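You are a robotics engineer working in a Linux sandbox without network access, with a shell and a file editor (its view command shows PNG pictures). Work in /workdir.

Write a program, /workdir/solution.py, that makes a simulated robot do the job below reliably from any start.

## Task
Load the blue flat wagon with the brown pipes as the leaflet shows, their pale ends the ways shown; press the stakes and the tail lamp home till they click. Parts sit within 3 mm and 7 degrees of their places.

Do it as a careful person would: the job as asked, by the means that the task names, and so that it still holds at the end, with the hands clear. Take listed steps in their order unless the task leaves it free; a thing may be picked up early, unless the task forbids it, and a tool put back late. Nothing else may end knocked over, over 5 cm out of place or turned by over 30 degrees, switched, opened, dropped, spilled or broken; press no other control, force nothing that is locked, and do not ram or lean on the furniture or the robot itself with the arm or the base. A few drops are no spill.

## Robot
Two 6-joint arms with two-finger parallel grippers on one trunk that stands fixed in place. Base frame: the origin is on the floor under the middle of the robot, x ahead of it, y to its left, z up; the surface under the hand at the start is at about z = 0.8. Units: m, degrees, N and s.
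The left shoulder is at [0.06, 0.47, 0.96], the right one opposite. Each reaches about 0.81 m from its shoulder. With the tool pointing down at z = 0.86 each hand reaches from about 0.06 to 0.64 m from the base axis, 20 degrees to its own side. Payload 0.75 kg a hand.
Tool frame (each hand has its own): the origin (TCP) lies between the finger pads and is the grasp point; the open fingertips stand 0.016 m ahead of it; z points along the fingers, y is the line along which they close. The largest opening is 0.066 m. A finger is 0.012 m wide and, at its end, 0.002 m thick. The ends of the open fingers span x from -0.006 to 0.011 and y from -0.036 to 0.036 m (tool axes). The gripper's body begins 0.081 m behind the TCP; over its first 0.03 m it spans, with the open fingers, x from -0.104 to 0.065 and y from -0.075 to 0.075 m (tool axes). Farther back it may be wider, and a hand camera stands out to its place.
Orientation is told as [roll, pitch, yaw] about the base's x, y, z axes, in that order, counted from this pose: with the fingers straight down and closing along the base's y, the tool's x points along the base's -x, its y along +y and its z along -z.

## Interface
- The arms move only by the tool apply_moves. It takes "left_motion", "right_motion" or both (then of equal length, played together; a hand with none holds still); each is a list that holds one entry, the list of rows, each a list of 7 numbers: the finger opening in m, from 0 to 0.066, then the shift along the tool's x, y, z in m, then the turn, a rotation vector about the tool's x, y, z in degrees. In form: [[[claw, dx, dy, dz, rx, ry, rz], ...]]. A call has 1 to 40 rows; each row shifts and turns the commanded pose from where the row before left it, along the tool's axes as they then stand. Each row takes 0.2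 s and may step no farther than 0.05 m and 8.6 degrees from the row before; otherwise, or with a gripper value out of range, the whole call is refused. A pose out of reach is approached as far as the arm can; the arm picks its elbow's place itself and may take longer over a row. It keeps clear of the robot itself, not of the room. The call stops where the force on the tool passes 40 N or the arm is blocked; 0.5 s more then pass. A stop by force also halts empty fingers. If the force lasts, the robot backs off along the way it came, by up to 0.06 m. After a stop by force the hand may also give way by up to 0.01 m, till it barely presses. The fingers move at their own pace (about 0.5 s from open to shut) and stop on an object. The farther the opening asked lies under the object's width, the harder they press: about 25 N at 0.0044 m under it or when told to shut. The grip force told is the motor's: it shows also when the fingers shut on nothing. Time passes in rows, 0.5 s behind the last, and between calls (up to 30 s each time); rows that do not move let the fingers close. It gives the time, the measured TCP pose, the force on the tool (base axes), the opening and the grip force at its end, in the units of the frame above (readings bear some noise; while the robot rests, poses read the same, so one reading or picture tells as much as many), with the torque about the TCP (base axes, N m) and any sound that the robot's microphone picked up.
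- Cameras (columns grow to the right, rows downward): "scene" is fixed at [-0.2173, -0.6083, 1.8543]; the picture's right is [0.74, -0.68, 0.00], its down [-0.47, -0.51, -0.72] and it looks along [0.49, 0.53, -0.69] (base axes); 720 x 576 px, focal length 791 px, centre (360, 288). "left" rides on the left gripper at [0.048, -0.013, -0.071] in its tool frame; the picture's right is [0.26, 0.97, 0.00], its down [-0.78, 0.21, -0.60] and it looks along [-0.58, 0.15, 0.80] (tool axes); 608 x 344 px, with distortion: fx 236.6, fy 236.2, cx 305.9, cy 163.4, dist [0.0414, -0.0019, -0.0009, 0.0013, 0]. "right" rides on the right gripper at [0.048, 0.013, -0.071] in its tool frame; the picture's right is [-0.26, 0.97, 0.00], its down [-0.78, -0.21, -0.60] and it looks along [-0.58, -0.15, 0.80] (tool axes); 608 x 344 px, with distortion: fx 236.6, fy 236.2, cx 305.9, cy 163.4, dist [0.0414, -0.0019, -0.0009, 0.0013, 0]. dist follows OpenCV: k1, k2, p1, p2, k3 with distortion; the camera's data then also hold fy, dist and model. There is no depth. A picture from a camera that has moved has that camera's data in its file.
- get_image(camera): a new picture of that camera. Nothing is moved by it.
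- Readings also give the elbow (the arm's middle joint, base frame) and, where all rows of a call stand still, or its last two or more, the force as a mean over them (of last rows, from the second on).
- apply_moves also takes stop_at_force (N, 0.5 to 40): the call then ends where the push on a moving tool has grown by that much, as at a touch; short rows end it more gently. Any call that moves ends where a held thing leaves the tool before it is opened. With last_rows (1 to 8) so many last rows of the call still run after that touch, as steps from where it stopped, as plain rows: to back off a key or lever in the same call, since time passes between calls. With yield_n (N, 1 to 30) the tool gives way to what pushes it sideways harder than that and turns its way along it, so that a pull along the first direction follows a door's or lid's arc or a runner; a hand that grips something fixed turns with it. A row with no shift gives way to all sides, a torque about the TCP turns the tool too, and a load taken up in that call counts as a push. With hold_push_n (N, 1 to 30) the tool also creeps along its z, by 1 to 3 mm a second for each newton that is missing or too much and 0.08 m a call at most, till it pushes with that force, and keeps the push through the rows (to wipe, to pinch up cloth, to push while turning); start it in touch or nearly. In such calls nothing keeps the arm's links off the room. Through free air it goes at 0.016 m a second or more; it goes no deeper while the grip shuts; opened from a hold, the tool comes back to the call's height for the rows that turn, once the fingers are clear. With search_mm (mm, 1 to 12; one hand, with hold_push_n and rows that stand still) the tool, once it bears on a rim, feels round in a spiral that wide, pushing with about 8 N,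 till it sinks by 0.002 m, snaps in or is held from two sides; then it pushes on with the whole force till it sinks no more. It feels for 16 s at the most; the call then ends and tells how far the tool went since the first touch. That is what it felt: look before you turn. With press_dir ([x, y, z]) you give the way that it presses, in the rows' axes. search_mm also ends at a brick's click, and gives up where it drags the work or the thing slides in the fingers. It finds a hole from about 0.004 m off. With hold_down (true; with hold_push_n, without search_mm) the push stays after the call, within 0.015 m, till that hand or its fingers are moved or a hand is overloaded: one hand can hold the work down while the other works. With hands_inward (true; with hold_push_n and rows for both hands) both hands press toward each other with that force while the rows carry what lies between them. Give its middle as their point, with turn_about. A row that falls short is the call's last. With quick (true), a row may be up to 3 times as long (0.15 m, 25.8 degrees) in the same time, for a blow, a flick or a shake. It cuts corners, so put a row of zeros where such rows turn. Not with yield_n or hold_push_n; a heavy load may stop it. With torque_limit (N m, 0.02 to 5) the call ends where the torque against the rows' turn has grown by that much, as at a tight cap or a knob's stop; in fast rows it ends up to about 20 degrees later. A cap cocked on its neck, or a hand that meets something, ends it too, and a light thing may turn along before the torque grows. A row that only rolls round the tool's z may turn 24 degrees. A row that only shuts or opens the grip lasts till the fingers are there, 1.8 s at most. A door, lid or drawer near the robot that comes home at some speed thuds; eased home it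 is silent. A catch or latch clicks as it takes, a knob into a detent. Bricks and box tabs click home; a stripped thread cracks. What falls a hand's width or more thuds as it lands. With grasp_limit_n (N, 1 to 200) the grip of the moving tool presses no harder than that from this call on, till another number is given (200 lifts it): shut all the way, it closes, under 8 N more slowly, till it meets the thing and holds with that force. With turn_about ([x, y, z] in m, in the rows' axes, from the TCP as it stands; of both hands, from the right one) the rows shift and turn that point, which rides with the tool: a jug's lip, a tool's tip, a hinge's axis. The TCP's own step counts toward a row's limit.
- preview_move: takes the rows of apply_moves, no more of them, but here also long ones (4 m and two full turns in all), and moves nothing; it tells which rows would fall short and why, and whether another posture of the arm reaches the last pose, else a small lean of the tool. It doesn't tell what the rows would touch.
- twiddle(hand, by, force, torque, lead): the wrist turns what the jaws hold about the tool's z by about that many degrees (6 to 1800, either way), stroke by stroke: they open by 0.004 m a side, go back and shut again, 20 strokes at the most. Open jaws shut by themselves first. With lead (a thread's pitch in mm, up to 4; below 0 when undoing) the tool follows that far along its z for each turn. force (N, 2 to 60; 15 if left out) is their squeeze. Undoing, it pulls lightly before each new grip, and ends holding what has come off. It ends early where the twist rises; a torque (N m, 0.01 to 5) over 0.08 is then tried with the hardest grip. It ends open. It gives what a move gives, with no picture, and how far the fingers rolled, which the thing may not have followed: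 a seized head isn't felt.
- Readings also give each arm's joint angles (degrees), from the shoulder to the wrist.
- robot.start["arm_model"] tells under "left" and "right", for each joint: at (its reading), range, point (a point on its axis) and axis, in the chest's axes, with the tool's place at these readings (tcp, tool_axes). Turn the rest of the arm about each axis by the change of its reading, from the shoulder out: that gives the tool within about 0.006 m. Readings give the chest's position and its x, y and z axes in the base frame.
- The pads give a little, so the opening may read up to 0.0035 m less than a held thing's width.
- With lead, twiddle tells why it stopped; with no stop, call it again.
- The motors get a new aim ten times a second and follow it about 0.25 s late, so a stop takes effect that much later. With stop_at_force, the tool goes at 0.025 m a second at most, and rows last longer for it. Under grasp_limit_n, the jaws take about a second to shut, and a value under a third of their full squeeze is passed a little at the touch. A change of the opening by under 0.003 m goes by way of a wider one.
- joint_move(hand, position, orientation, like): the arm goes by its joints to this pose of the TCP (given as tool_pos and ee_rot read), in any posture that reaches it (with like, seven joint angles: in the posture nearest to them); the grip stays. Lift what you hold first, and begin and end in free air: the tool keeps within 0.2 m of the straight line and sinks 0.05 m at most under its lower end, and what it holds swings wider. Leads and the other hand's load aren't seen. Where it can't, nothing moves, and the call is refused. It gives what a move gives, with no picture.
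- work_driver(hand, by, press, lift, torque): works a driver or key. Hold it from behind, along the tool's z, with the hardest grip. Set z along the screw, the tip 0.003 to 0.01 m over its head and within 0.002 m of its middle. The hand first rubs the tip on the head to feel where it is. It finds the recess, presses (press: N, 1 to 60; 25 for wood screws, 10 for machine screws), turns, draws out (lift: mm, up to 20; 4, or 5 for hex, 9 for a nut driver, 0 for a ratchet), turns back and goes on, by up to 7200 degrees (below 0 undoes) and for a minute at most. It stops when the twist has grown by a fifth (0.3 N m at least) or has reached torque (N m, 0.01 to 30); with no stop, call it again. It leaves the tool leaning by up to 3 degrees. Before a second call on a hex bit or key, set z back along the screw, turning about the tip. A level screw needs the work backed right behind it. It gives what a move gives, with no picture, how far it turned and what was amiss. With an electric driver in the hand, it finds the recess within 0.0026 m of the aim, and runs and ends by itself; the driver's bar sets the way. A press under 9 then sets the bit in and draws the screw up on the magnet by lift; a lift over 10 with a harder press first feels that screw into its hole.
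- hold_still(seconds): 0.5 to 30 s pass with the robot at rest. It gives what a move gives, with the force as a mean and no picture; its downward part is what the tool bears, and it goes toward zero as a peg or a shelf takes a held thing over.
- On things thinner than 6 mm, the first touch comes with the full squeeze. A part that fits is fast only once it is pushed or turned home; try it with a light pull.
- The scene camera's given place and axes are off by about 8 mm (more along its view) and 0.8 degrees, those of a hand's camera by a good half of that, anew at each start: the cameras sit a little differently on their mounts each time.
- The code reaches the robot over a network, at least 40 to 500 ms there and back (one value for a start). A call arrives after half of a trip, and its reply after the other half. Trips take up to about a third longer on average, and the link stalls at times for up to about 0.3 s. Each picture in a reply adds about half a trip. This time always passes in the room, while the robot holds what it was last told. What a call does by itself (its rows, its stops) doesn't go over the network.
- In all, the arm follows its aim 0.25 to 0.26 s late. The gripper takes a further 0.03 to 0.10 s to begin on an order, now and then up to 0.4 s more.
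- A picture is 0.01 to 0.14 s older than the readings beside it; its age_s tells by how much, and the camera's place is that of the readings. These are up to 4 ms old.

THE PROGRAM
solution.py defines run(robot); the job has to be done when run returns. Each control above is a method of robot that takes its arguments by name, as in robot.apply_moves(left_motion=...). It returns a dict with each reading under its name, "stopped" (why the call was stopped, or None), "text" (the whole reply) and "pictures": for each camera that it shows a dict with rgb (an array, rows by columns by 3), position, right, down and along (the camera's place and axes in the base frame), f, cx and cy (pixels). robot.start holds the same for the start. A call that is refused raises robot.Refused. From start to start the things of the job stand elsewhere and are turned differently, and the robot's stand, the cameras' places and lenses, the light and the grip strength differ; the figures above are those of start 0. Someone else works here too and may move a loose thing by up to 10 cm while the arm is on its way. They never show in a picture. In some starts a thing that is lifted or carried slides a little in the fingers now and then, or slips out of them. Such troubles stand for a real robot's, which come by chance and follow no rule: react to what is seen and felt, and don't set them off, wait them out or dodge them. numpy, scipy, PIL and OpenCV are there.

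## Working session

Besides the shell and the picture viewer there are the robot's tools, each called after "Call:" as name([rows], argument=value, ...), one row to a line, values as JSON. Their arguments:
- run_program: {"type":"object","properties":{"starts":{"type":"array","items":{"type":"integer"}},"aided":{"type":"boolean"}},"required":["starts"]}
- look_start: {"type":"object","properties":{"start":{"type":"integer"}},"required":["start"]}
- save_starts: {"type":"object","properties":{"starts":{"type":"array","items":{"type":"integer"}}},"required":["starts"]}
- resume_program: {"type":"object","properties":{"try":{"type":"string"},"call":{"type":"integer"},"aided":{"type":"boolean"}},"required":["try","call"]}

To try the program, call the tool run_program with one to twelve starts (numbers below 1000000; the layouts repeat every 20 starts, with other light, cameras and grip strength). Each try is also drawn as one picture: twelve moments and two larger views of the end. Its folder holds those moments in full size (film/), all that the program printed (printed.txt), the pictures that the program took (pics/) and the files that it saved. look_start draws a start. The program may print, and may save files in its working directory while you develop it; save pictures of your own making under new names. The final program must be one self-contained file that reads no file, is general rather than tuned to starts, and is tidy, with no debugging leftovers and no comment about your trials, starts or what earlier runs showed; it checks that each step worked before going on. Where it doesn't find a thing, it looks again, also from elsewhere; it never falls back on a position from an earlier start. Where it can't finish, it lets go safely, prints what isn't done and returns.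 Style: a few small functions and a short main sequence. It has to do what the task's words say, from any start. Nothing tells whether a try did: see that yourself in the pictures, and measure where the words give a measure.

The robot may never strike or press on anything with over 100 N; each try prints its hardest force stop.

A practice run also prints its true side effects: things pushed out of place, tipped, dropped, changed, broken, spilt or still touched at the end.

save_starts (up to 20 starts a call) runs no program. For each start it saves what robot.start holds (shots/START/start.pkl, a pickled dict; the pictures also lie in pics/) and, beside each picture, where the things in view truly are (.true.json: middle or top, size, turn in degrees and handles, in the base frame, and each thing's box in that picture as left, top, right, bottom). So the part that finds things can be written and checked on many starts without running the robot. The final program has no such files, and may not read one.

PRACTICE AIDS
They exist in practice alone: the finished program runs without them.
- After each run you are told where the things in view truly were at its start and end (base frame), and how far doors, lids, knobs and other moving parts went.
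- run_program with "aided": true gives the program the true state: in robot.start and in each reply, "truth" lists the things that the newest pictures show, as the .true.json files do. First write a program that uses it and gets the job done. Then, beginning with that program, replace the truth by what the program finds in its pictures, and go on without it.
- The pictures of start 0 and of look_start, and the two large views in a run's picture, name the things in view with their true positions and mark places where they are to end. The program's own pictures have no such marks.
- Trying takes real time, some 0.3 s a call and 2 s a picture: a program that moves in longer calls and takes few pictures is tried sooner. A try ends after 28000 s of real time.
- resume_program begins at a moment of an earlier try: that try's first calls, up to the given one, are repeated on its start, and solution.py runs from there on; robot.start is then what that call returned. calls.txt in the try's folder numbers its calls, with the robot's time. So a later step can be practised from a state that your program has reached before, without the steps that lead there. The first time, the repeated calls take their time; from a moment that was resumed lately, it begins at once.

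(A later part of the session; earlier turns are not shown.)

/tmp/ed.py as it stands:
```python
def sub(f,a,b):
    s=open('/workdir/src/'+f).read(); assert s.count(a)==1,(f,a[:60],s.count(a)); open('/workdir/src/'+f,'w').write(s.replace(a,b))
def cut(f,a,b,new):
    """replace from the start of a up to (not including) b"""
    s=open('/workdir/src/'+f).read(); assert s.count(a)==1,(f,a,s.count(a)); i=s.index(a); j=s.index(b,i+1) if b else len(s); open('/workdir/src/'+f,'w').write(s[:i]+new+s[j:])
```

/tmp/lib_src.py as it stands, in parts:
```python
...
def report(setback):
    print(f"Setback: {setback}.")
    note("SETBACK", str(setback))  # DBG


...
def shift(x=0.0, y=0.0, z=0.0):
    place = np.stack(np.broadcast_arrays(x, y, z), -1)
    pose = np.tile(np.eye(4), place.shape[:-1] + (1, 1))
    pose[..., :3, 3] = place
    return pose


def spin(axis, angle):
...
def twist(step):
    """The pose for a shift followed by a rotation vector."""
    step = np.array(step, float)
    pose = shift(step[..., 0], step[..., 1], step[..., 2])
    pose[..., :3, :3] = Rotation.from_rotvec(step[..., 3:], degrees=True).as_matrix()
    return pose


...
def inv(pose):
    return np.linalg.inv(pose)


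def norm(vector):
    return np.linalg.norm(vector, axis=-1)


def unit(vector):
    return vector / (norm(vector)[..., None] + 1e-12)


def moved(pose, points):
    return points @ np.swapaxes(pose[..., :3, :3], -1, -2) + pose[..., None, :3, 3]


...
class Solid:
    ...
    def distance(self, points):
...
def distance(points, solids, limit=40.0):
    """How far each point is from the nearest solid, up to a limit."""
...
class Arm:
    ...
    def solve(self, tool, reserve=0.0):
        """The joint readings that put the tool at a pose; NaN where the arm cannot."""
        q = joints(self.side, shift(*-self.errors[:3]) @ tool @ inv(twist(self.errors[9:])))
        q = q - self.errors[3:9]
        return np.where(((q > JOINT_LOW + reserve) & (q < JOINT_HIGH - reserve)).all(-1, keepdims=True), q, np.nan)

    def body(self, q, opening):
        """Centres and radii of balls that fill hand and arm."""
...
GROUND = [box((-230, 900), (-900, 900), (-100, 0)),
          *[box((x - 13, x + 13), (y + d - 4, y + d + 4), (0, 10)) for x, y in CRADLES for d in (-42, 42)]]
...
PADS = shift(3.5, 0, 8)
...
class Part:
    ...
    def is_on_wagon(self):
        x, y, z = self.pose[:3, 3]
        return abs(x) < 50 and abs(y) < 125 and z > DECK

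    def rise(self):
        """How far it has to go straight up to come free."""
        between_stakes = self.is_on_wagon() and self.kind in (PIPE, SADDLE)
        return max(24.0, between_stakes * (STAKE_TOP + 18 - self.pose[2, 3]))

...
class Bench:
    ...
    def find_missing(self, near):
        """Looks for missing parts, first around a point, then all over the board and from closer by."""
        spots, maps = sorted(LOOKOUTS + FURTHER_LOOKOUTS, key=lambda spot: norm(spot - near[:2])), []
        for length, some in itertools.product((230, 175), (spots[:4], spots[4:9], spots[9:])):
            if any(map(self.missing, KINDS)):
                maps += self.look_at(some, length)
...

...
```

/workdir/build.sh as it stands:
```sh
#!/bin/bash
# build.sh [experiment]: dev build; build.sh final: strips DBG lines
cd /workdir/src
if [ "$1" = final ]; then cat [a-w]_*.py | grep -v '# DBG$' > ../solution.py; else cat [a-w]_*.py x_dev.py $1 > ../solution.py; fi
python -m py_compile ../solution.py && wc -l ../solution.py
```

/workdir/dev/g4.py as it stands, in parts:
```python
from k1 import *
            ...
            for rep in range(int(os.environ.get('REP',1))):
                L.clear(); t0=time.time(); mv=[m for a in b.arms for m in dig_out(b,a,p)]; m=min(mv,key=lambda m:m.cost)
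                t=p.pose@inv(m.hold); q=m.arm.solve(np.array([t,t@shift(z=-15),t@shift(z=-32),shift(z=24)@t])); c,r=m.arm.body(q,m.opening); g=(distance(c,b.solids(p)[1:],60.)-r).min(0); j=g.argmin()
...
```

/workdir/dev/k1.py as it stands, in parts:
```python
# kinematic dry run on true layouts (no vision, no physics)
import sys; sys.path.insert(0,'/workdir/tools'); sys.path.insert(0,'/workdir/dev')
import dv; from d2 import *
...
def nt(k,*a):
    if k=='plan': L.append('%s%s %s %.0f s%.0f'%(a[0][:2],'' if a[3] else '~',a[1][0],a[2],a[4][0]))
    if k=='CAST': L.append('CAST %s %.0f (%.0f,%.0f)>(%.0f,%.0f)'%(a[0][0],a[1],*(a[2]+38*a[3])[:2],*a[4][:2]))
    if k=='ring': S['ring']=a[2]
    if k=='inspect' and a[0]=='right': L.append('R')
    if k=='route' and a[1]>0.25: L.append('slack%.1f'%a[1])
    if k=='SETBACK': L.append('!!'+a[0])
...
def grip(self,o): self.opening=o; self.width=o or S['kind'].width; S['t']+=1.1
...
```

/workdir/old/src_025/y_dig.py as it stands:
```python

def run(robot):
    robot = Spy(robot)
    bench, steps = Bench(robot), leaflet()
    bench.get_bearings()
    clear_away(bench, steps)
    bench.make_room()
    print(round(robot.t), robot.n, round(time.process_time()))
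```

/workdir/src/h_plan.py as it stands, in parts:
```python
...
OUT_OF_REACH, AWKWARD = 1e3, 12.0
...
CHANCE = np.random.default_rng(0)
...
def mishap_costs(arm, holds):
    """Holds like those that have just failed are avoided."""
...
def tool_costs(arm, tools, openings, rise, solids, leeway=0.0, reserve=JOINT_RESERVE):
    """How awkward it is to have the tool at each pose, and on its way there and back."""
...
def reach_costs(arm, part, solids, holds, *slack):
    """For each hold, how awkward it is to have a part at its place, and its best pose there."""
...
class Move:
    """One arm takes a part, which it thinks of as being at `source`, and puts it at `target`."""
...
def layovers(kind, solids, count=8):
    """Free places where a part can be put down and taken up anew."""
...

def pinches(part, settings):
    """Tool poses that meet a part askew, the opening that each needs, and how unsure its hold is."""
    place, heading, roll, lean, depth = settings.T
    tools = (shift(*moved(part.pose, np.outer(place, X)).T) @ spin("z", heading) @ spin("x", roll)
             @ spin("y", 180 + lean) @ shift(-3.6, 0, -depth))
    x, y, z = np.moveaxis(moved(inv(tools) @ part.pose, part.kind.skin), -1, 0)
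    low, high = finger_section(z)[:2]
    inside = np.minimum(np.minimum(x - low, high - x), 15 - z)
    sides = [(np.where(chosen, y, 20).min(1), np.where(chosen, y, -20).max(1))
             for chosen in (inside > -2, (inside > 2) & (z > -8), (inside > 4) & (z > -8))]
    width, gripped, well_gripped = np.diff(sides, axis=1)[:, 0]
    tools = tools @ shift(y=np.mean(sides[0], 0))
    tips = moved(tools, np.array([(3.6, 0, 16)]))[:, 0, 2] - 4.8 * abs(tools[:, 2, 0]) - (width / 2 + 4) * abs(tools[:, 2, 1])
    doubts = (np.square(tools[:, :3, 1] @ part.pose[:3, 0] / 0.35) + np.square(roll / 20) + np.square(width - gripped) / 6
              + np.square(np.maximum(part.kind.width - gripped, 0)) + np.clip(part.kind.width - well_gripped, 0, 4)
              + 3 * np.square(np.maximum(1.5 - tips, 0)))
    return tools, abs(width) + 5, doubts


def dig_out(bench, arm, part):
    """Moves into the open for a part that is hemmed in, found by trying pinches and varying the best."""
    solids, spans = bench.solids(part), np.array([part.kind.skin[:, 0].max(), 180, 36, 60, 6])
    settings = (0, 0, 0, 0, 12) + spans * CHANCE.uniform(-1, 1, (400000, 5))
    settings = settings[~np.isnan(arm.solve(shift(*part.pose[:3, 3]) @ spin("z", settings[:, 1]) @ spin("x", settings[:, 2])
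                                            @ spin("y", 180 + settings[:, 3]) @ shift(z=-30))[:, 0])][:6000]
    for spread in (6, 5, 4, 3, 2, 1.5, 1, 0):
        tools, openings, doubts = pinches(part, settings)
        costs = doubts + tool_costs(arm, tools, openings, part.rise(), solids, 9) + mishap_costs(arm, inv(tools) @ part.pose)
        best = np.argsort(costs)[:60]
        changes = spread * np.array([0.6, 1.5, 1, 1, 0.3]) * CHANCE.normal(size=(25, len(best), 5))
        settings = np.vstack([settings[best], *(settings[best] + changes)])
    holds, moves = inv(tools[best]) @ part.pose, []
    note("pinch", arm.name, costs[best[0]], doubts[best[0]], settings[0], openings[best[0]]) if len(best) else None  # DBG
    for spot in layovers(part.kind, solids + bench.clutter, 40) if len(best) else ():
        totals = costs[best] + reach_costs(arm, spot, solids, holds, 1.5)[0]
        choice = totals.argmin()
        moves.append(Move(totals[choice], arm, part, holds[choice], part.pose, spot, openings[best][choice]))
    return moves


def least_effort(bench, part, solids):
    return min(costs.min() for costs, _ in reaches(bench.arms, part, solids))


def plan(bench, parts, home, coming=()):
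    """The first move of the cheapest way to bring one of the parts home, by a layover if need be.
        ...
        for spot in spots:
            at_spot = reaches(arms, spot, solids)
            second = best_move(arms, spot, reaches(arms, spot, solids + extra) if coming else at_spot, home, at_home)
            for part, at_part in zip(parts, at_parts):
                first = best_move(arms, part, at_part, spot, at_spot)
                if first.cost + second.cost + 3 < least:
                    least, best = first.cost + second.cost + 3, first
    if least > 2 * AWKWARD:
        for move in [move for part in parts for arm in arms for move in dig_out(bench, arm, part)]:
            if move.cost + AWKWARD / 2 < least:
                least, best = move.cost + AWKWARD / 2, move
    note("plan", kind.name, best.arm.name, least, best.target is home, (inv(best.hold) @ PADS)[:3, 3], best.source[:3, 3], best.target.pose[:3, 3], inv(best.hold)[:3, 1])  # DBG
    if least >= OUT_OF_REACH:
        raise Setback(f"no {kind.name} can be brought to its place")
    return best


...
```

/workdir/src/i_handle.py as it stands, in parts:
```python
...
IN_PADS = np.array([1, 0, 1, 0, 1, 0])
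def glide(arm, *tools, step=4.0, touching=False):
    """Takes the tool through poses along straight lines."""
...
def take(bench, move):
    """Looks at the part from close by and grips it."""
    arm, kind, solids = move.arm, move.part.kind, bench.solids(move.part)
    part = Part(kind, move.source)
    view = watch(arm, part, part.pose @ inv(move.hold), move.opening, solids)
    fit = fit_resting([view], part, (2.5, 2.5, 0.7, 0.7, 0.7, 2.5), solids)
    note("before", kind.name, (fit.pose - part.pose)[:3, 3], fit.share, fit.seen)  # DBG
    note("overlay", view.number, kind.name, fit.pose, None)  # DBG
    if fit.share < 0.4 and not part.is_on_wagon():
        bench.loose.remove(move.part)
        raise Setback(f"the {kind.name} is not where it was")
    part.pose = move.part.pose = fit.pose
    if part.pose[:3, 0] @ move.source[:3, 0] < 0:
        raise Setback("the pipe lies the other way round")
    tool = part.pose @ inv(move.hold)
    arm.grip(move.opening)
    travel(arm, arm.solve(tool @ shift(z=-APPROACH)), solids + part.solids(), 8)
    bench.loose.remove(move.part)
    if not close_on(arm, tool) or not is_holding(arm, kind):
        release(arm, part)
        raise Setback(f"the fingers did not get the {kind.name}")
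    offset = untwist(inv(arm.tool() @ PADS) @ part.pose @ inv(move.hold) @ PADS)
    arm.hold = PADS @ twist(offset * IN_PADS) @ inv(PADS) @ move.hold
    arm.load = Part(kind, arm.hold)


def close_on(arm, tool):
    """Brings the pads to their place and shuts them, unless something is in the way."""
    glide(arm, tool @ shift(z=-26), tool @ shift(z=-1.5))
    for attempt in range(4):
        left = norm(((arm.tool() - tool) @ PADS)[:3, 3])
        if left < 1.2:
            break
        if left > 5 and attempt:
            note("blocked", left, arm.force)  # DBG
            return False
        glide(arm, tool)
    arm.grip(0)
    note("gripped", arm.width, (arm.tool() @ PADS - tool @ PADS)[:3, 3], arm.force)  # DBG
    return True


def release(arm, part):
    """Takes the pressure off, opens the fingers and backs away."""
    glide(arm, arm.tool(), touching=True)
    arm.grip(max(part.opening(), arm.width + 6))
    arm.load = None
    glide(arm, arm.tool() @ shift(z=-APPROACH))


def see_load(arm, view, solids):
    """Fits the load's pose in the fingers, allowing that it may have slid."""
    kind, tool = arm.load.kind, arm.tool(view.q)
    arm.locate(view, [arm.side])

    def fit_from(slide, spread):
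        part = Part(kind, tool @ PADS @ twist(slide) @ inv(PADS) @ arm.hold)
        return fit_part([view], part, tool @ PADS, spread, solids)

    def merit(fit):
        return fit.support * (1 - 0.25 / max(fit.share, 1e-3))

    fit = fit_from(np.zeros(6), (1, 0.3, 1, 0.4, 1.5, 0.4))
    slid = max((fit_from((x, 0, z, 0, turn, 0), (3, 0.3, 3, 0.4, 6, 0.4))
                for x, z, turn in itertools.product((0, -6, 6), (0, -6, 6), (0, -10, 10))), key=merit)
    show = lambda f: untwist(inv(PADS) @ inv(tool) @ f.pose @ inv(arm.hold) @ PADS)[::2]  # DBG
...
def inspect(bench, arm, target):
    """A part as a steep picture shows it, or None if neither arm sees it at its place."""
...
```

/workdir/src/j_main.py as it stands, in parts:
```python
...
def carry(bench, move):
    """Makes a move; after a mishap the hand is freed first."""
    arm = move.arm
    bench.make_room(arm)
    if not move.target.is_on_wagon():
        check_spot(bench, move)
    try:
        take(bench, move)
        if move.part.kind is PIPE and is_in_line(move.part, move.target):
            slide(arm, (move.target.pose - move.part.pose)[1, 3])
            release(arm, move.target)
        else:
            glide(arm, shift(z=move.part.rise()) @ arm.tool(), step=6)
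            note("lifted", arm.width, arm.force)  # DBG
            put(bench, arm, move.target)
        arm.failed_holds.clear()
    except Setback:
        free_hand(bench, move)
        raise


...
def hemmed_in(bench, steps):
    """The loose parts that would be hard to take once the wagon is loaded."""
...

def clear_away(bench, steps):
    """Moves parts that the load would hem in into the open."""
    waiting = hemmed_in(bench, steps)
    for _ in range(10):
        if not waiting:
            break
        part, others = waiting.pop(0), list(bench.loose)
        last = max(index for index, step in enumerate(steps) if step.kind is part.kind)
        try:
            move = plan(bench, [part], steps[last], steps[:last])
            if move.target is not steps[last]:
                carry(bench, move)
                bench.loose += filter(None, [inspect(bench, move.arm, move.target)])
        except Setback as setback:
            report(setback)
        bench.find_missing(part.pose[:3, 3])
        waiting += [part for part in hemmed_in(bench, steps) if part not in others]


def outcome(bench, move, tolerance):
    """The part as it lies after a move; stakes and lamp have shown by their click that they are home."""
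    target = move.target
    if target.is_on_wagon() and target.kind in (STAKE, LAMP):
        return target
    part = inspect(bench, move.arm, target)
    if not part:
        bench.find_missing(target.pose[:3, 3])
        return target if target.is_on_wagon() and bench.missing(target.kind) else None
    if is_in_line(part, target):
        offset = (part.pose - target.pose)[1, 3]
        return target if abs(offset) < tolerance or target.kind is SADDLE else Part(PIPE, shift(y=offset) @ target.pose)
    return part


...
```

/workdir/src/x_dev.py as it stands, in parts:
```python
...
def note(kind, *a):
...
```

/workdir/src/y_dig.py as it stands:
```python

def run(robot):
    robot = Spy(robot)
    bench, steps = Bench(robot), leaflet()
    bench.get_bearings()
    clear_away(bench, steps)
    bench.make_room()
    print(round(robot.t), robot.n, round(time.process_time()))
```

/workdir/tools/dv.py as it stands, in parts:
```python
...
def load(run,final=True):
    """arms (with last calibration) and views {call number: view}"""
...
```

```bash
cd /workdir && python - <<'E'
import sys; sys.path.insert(0,'/workdir/tools')
from ed import *
sub('h_plan.py','''def pinches(part, settings):''','''def squared(kind, holds):
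    """Holds as they become when the pads shut and turn the part flat to them."""
    across = holds[:, :3, :3] @ kind.turns[:, :3, 1].T
    nearest = across[np.arange(len(holds)), :, across[:, 1].argmax(1)]
    turns = unit(np.cross(nearest, Y)) * np.degrees(np.arccos(np.minimum(nearest[:, 1:2], 1)))
    return PADS @ twist(np.c_[0 * turns, turns]) @ inv(PADS) @ holds


def pinches(part, settings):''')
sub('h_plan.py','''    doubts = (np.square(tools[:, :3, 1] @ part.pose[:3, 0] / 0.35) + np.square(roll / 20)''','''    doubts = ((tools[:, :3, 1] @ part.pose[:3, 0] / 0.38) ** 4 + np.square(roll / 20)''')
cut('h_plan.py','def dig_out(','def least_effort','''def dig_out(bench, arm, part, extra):
    """Moves into the open for a part that is hemmed in, found by trying pinches and varying the best."""
    kind, solids = part.kind, bench.solids(part)
    settings = (0, 0, 0, 0, 12) + (kind.skin[:, 0].max(), 180, 36, 60, 6) * CHANCE.uniform(-1, 1, (400000, 5))
    settings = settings[~np.isnan(arm.solve(shift(*part.pose[:3, 3]) @ spin("z", settings[:, 1]) @ spin("x", settings[:, 2])
                                            @ spin("y", 180 + settings[:, 3]) @ shift(z=-30))[:, 0])][:6000]
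    for spread in (6, 5, 4, 3, 2, 1.5, 1, 0):
        if not len(settings):
            return []
        tools, openings, doubts = pinches(part, settings)
        holds = inv(tools) @ part.pose
        overhead = distance(moved(tools @ squared(kind, holds), kind.balls[:, :3]) + 38 * Z, solids).min(1)
        costs = (doubts + np.square(np.maximum(10 - overhead, 0) / 10) + mishap_costs(arm, holds)
                 + tool_costs(arm, tools, openings, part.rise(), solids, 9))
        best = np.argsort(costs)[:60]
        changes = spread * np.array([0.6, 1.5, 1, 1, 0.3]) * CHANCE.normal(size=(25, len(best), 5))
        settings = np.vstack([settings[best], *(settings[best] + changes)])
    moves = []
    note("pinch", arm.name, costs[best[0]], doubts[best[0]], settings[0], openings[best[0]], np.degrees(np.arcsin(tools[best[0], :3, 1] @ part.pose[:3, 0])), overhead[best[0]])  # DBG
    for spot in layovers(kind, solids + bench.clutter, 40):
        totals = costs[best] + reach_costs(arm, spot, solids, squared(kind, holds[best]), 1.5)[0]
        choice = best[totals.argmin()]
        later = least_effort(bench, spot, solids + extra) + abs(spot.pose[1, 3]) / 300
        moves.append(Move(totals.min() + later, arm, part, holds[choice], part.pose, spot, openings[choice]))
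    return moves


''')
sub('h_plan.py','for move in dig_out(bench, arm, part)]:','for move in dig_out(bench, arm, part, extra)]:')
sub('h_plan.py','''            if move.cost + AWKWARD / 2 < least:
                least, best = move.cost + AWKWARD / 2, move''','''            if move.cost + AWKWARD / 3 < least:
                least, best = move.cost + AWKWARD / 3, move''')
sub('i_handle.py','''    arm.hold = PADS @ twist(offset * IN_PADS) @ inv(PADS) @ move.hold
    arm.load = Part(kind, arm.hold)
''','''    arm.hold = squared(kind, PADS @ twist([offset * IN_PADS]) @ inv(PADS) @ move.hold)[0]
    arm.load = Part(kind, arm.hold)
''')
cut('i_handle.py','def close_on(','def release(','''def close_on(arm, tool):
    """Brings the pads to their place and shuts them, unless something is in the way."""
    glide(arm, tool @ shift(z=-26), tool @ shift(z=-1.5))
    for attempt in range(5):
        left = norm(((arm.tool() - tool) @ PADS)[:3, 3])
        if left > (np.inf, 7, 5, 4, 3)[attempt]:
            note("blocked", left, arm.force)  # DBG
            return False
        if left < 1.2 or attempt == 4:
            break
        glide(arm, tool)
    arm.grip(0)
    note("gripped", arm.width, (arm.tool() @ PADS - tool @ PADS)[:3, 3], arm.force)  # DBG
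    return True


def lift(arm, part, solids):
    """Lifts the load clear; from the board it is first drawn away from what it could catch on."""
    tool, things = arm.tool(), [solid for solid in solids if solid not in GROUND]
    balls = np.vstack([arm.load.balls(), Part(part.kind, inv(tool) @ part.pose).balls()])
    gap = (distance(moved(shift(z=(8, 24, 40)) @ tool, balls[:, :3]), things) - balls[:, 3]).min()
    if gap > 9 or part.is_on_wagon() or part.pose[2, 0] > 0.5:
        return glide(arm, shift(z=part.rise()) @ tool, step=6)
    pads = shift(*(tool @ PADS)[:3, 3])
    changes = np.linspace(0, 1, 1200)[:, None] * (18, 22, 0, 0, 0, 16) * CHANCE.normal(size=(1200, 6))
    tools = np.stack([shift(z=height) @ pads @ twist(share * changes) @ inv(pads) @ tool
                      for share, height in ((0.2, 5), (0.6, 7), (1, 8), (1, 22), (1, 36), (1, 50))], 1)
    q = arm.solve(tools)
    usable = ~np.isnan(q).any((1, 2)) | ~changes.any(1)
    changes, tools, (centres, radii) = changes[usable], tools[usable], arm.body(np.nan_to_num(q[usable]), arm.width)
    hand_gaps = (distance(centres, solids) - radii).min(2)
    load_gaps = (distance(moved(tools, balls[:, :3]), things) - balls[:, 3]).min(2)
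    costs = (np.exp(1 - hand_gaps / 2).sum(1) + np.exp(1.5 - load_gaps / 3.5) @ (0, 0.1, 0.3, 1, 1, 1)
             + norm(changes) / 40)
    note("way out", changes[costs.argmin()], costs.min(), costs[0], hand_gaps[costs.argmin()], load_gaps[costs.argmin()])  # DBG
    glide(arm, *tools[costs.argmin(), [0, 2, 5]], step=3, touching=True)


''')
sub('j_main.py','''            glide(arm, shift(z=move.part.rise()) @ arm.tool(), step=6)
''','''            lift(arm, move.part, bench.solids())
''')
cut('j_main.py','def clear_away(','def outcome(','''def clear_away(bench, steps):
    """Moves parts that the load would hem in into the open."""
    staying = []
    for _ in range(12):
        part = next((part for part in hemmed_in(bench, steps) if part not in staying), None)
        if not part:
            break
        staying.append(part)
        last = max(index for index, step in enumerate(steps) if step.kind is part.kind)
        try:
            move = plan(bench, [part], steps[last], steps[:last])
            if move.target is not steps[last]:
                staying.remove(part)
                carry(bench, move)
                bench.loose += filter(None, [inspect(bench, move.arm, move.target)])
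        except Setback as setback:
            report(setback)
        bench.find_missing(part.pose[:3, 3])


''')
E
sed -i 's/dig_out(b,a,p)\]/dig_out(b,a,p,[])]/; s/o%.0f.%(a\[0\]\[0\],a\[1\],a\[2\],np.round(a\[3\]).astype(int),a\[4\])/o%.0f w%.0f ov%.0f'"'"'%(a[0][0],a[1],a[2],np.round(a[3]).astype(int),a[4],a[5],a[6])/' dev/g4.py
sed -i "s/    if k=='ring': S\['ring'\]=a\[2\]/    if k=='way out': L.append('WAY %s %.1f<%.1f h%.0f l%.0f'%(np.round(a[0][[0,1,5]]).astype(int),a[1],a[2],a[3].min(),a[4][3:].min()))\n    if k=='pinch' and a[1]<999: L.append('P%s %.0f w%.0f'%(a[0][0],a[1],a[5]))/" dev/k1.py
./build.sh && nproc && cd dev && (for s in "0 1" "6 7" "8 9" "10 12" "13 14" "19"; do UPTO=0 W=400 python k1.py $s & done; wait)
```

```text
1719 ../solution.py
2
6 71s sim54 n4 Pr 23 w-30|sa~ r 29 s-39|WAY [ 7 -1 -8] 44.7<55.8 h-2 l16|R|//
10 74s sim51 n4 Pl 2 w-6|sa~ l 9 s41|WAY [8 0 8] 44.7<49.0 h-2 l20|//
19 88s sim47 n4 Pl 5 w-8|Pr 5 w12|sa~ l 11 s-39|WAY [ 3 -8 -2] 44.7<45.8 h-2 l18|//
8 96s sim78 n6 Pl 2 w13|sa~ l 7 s-41|WAY [-15   9  -9] 45.0<59.2 h-2 l16|Pl 5 w-7|sa~ l 11 s37|WAY [ 8 14 -7] 44.9<78.4 h-2 l20|//
13 99s sim93 n6 sa~ l 10 s0|WAY [-14   5   5] 44.9<49.6 h-2 l15|Pl 19 w-37|Pr 19 w15|pi~ l 26 s72|WAY [ 1  6 22] 45.2<4130.3 h-2 l13|//
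7 49s sim48 n4 Pl 5 w-9|sa~ l 11 s41|//
0 121s sim114 n6 Pl 10 w-14|sa~ l 15 s-40|WAY [ -3   8 -11] 46.4<74.3 h-2 l7|Pr 18 w14|sa~ r 26 s-44|WAY [ 15   5 -17] 45.0<281.2 h-2 l18|R|//
12 52s sim49 n4 Pr 18 w24|sa~ r 23 s6|WAY [ 12 -15  14] 45.8<75.8 h-2 l9|R|//
14 49s sim46 n4 Pl 3 w4|Pr 12 w-19|sa~ l 9 s-40|WAY [  4   4 -11] 44.7<54.8 h-2 l17|//
1 30s sim46 n4 Pl 12 w-15|Pr 74 w-43|sa~ l 17 s-43|//
9 57s sim49 n4 Pl 8 w-17|Pr 4 w3|sa~ r 9 s-40|WAY [-8  1  3] 45.0<56.4 h-2 l12|R|//
```

```bash
cd /workdir && sed -i 's/hand_gaps = (distance(centres, solids) - radii).min(2)/hand_gaps = (distance(centres, solids, 60.0) - radii).min(2)/' src/i_handle.py && ./build.sh y_dig.py && cd dev && (for s in "0 1 6" "12 13 19"; do UPTO=0 W=400 python k1.py $s & done; wait)
```

```text
1727 ../solution.py
12 20s sim47 n4 Pr 17 w26|sa~ r 23 s6|WAY [ 11 -14  -6] 2.0<34.6 h7 l7|R|//
0 39s sim113 n6 Pl 10 w-14|sa~ l 15 s-40|WAY [-2  3 -9] 7.9<32.7 h0 l5|Pr 18 w14|sa~ r 26 s-44|WAY [ 21   5 -14] 3.7<250.1 h0 l18|R|//
13 33s sim88 n6 sa~ l 10 s0|WAY [-17   5   8] 0.6<5.3 h9 l18|Pl 20 w-37|Pr 19 w5|pi~ l 27 s69|WAY [-1  8 21] 5.6<4870.3 h1 l7|slack0.4|//
1 21s sim46 n4 Pl 12 w-15|Pr 74 w-43|sa~ l 17 s-43|//
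19 28s sim46 n4 Pl 5 w-8|Pr 4 w12|sa~ l 11 s-39|WAY [ -2 -10  -1] 1.7<3.0 h4 l15|//
6 22s sim53 n4 Pl 113 w-30|Pr 22 w-26|sa~ r 28 s-39|WAY [  1  -2 -11] 1.1<13.4 h4 l14|R|//
```

```bash
cd /workdir && ./build.sh
```

```text
1719 ../solution.py
```

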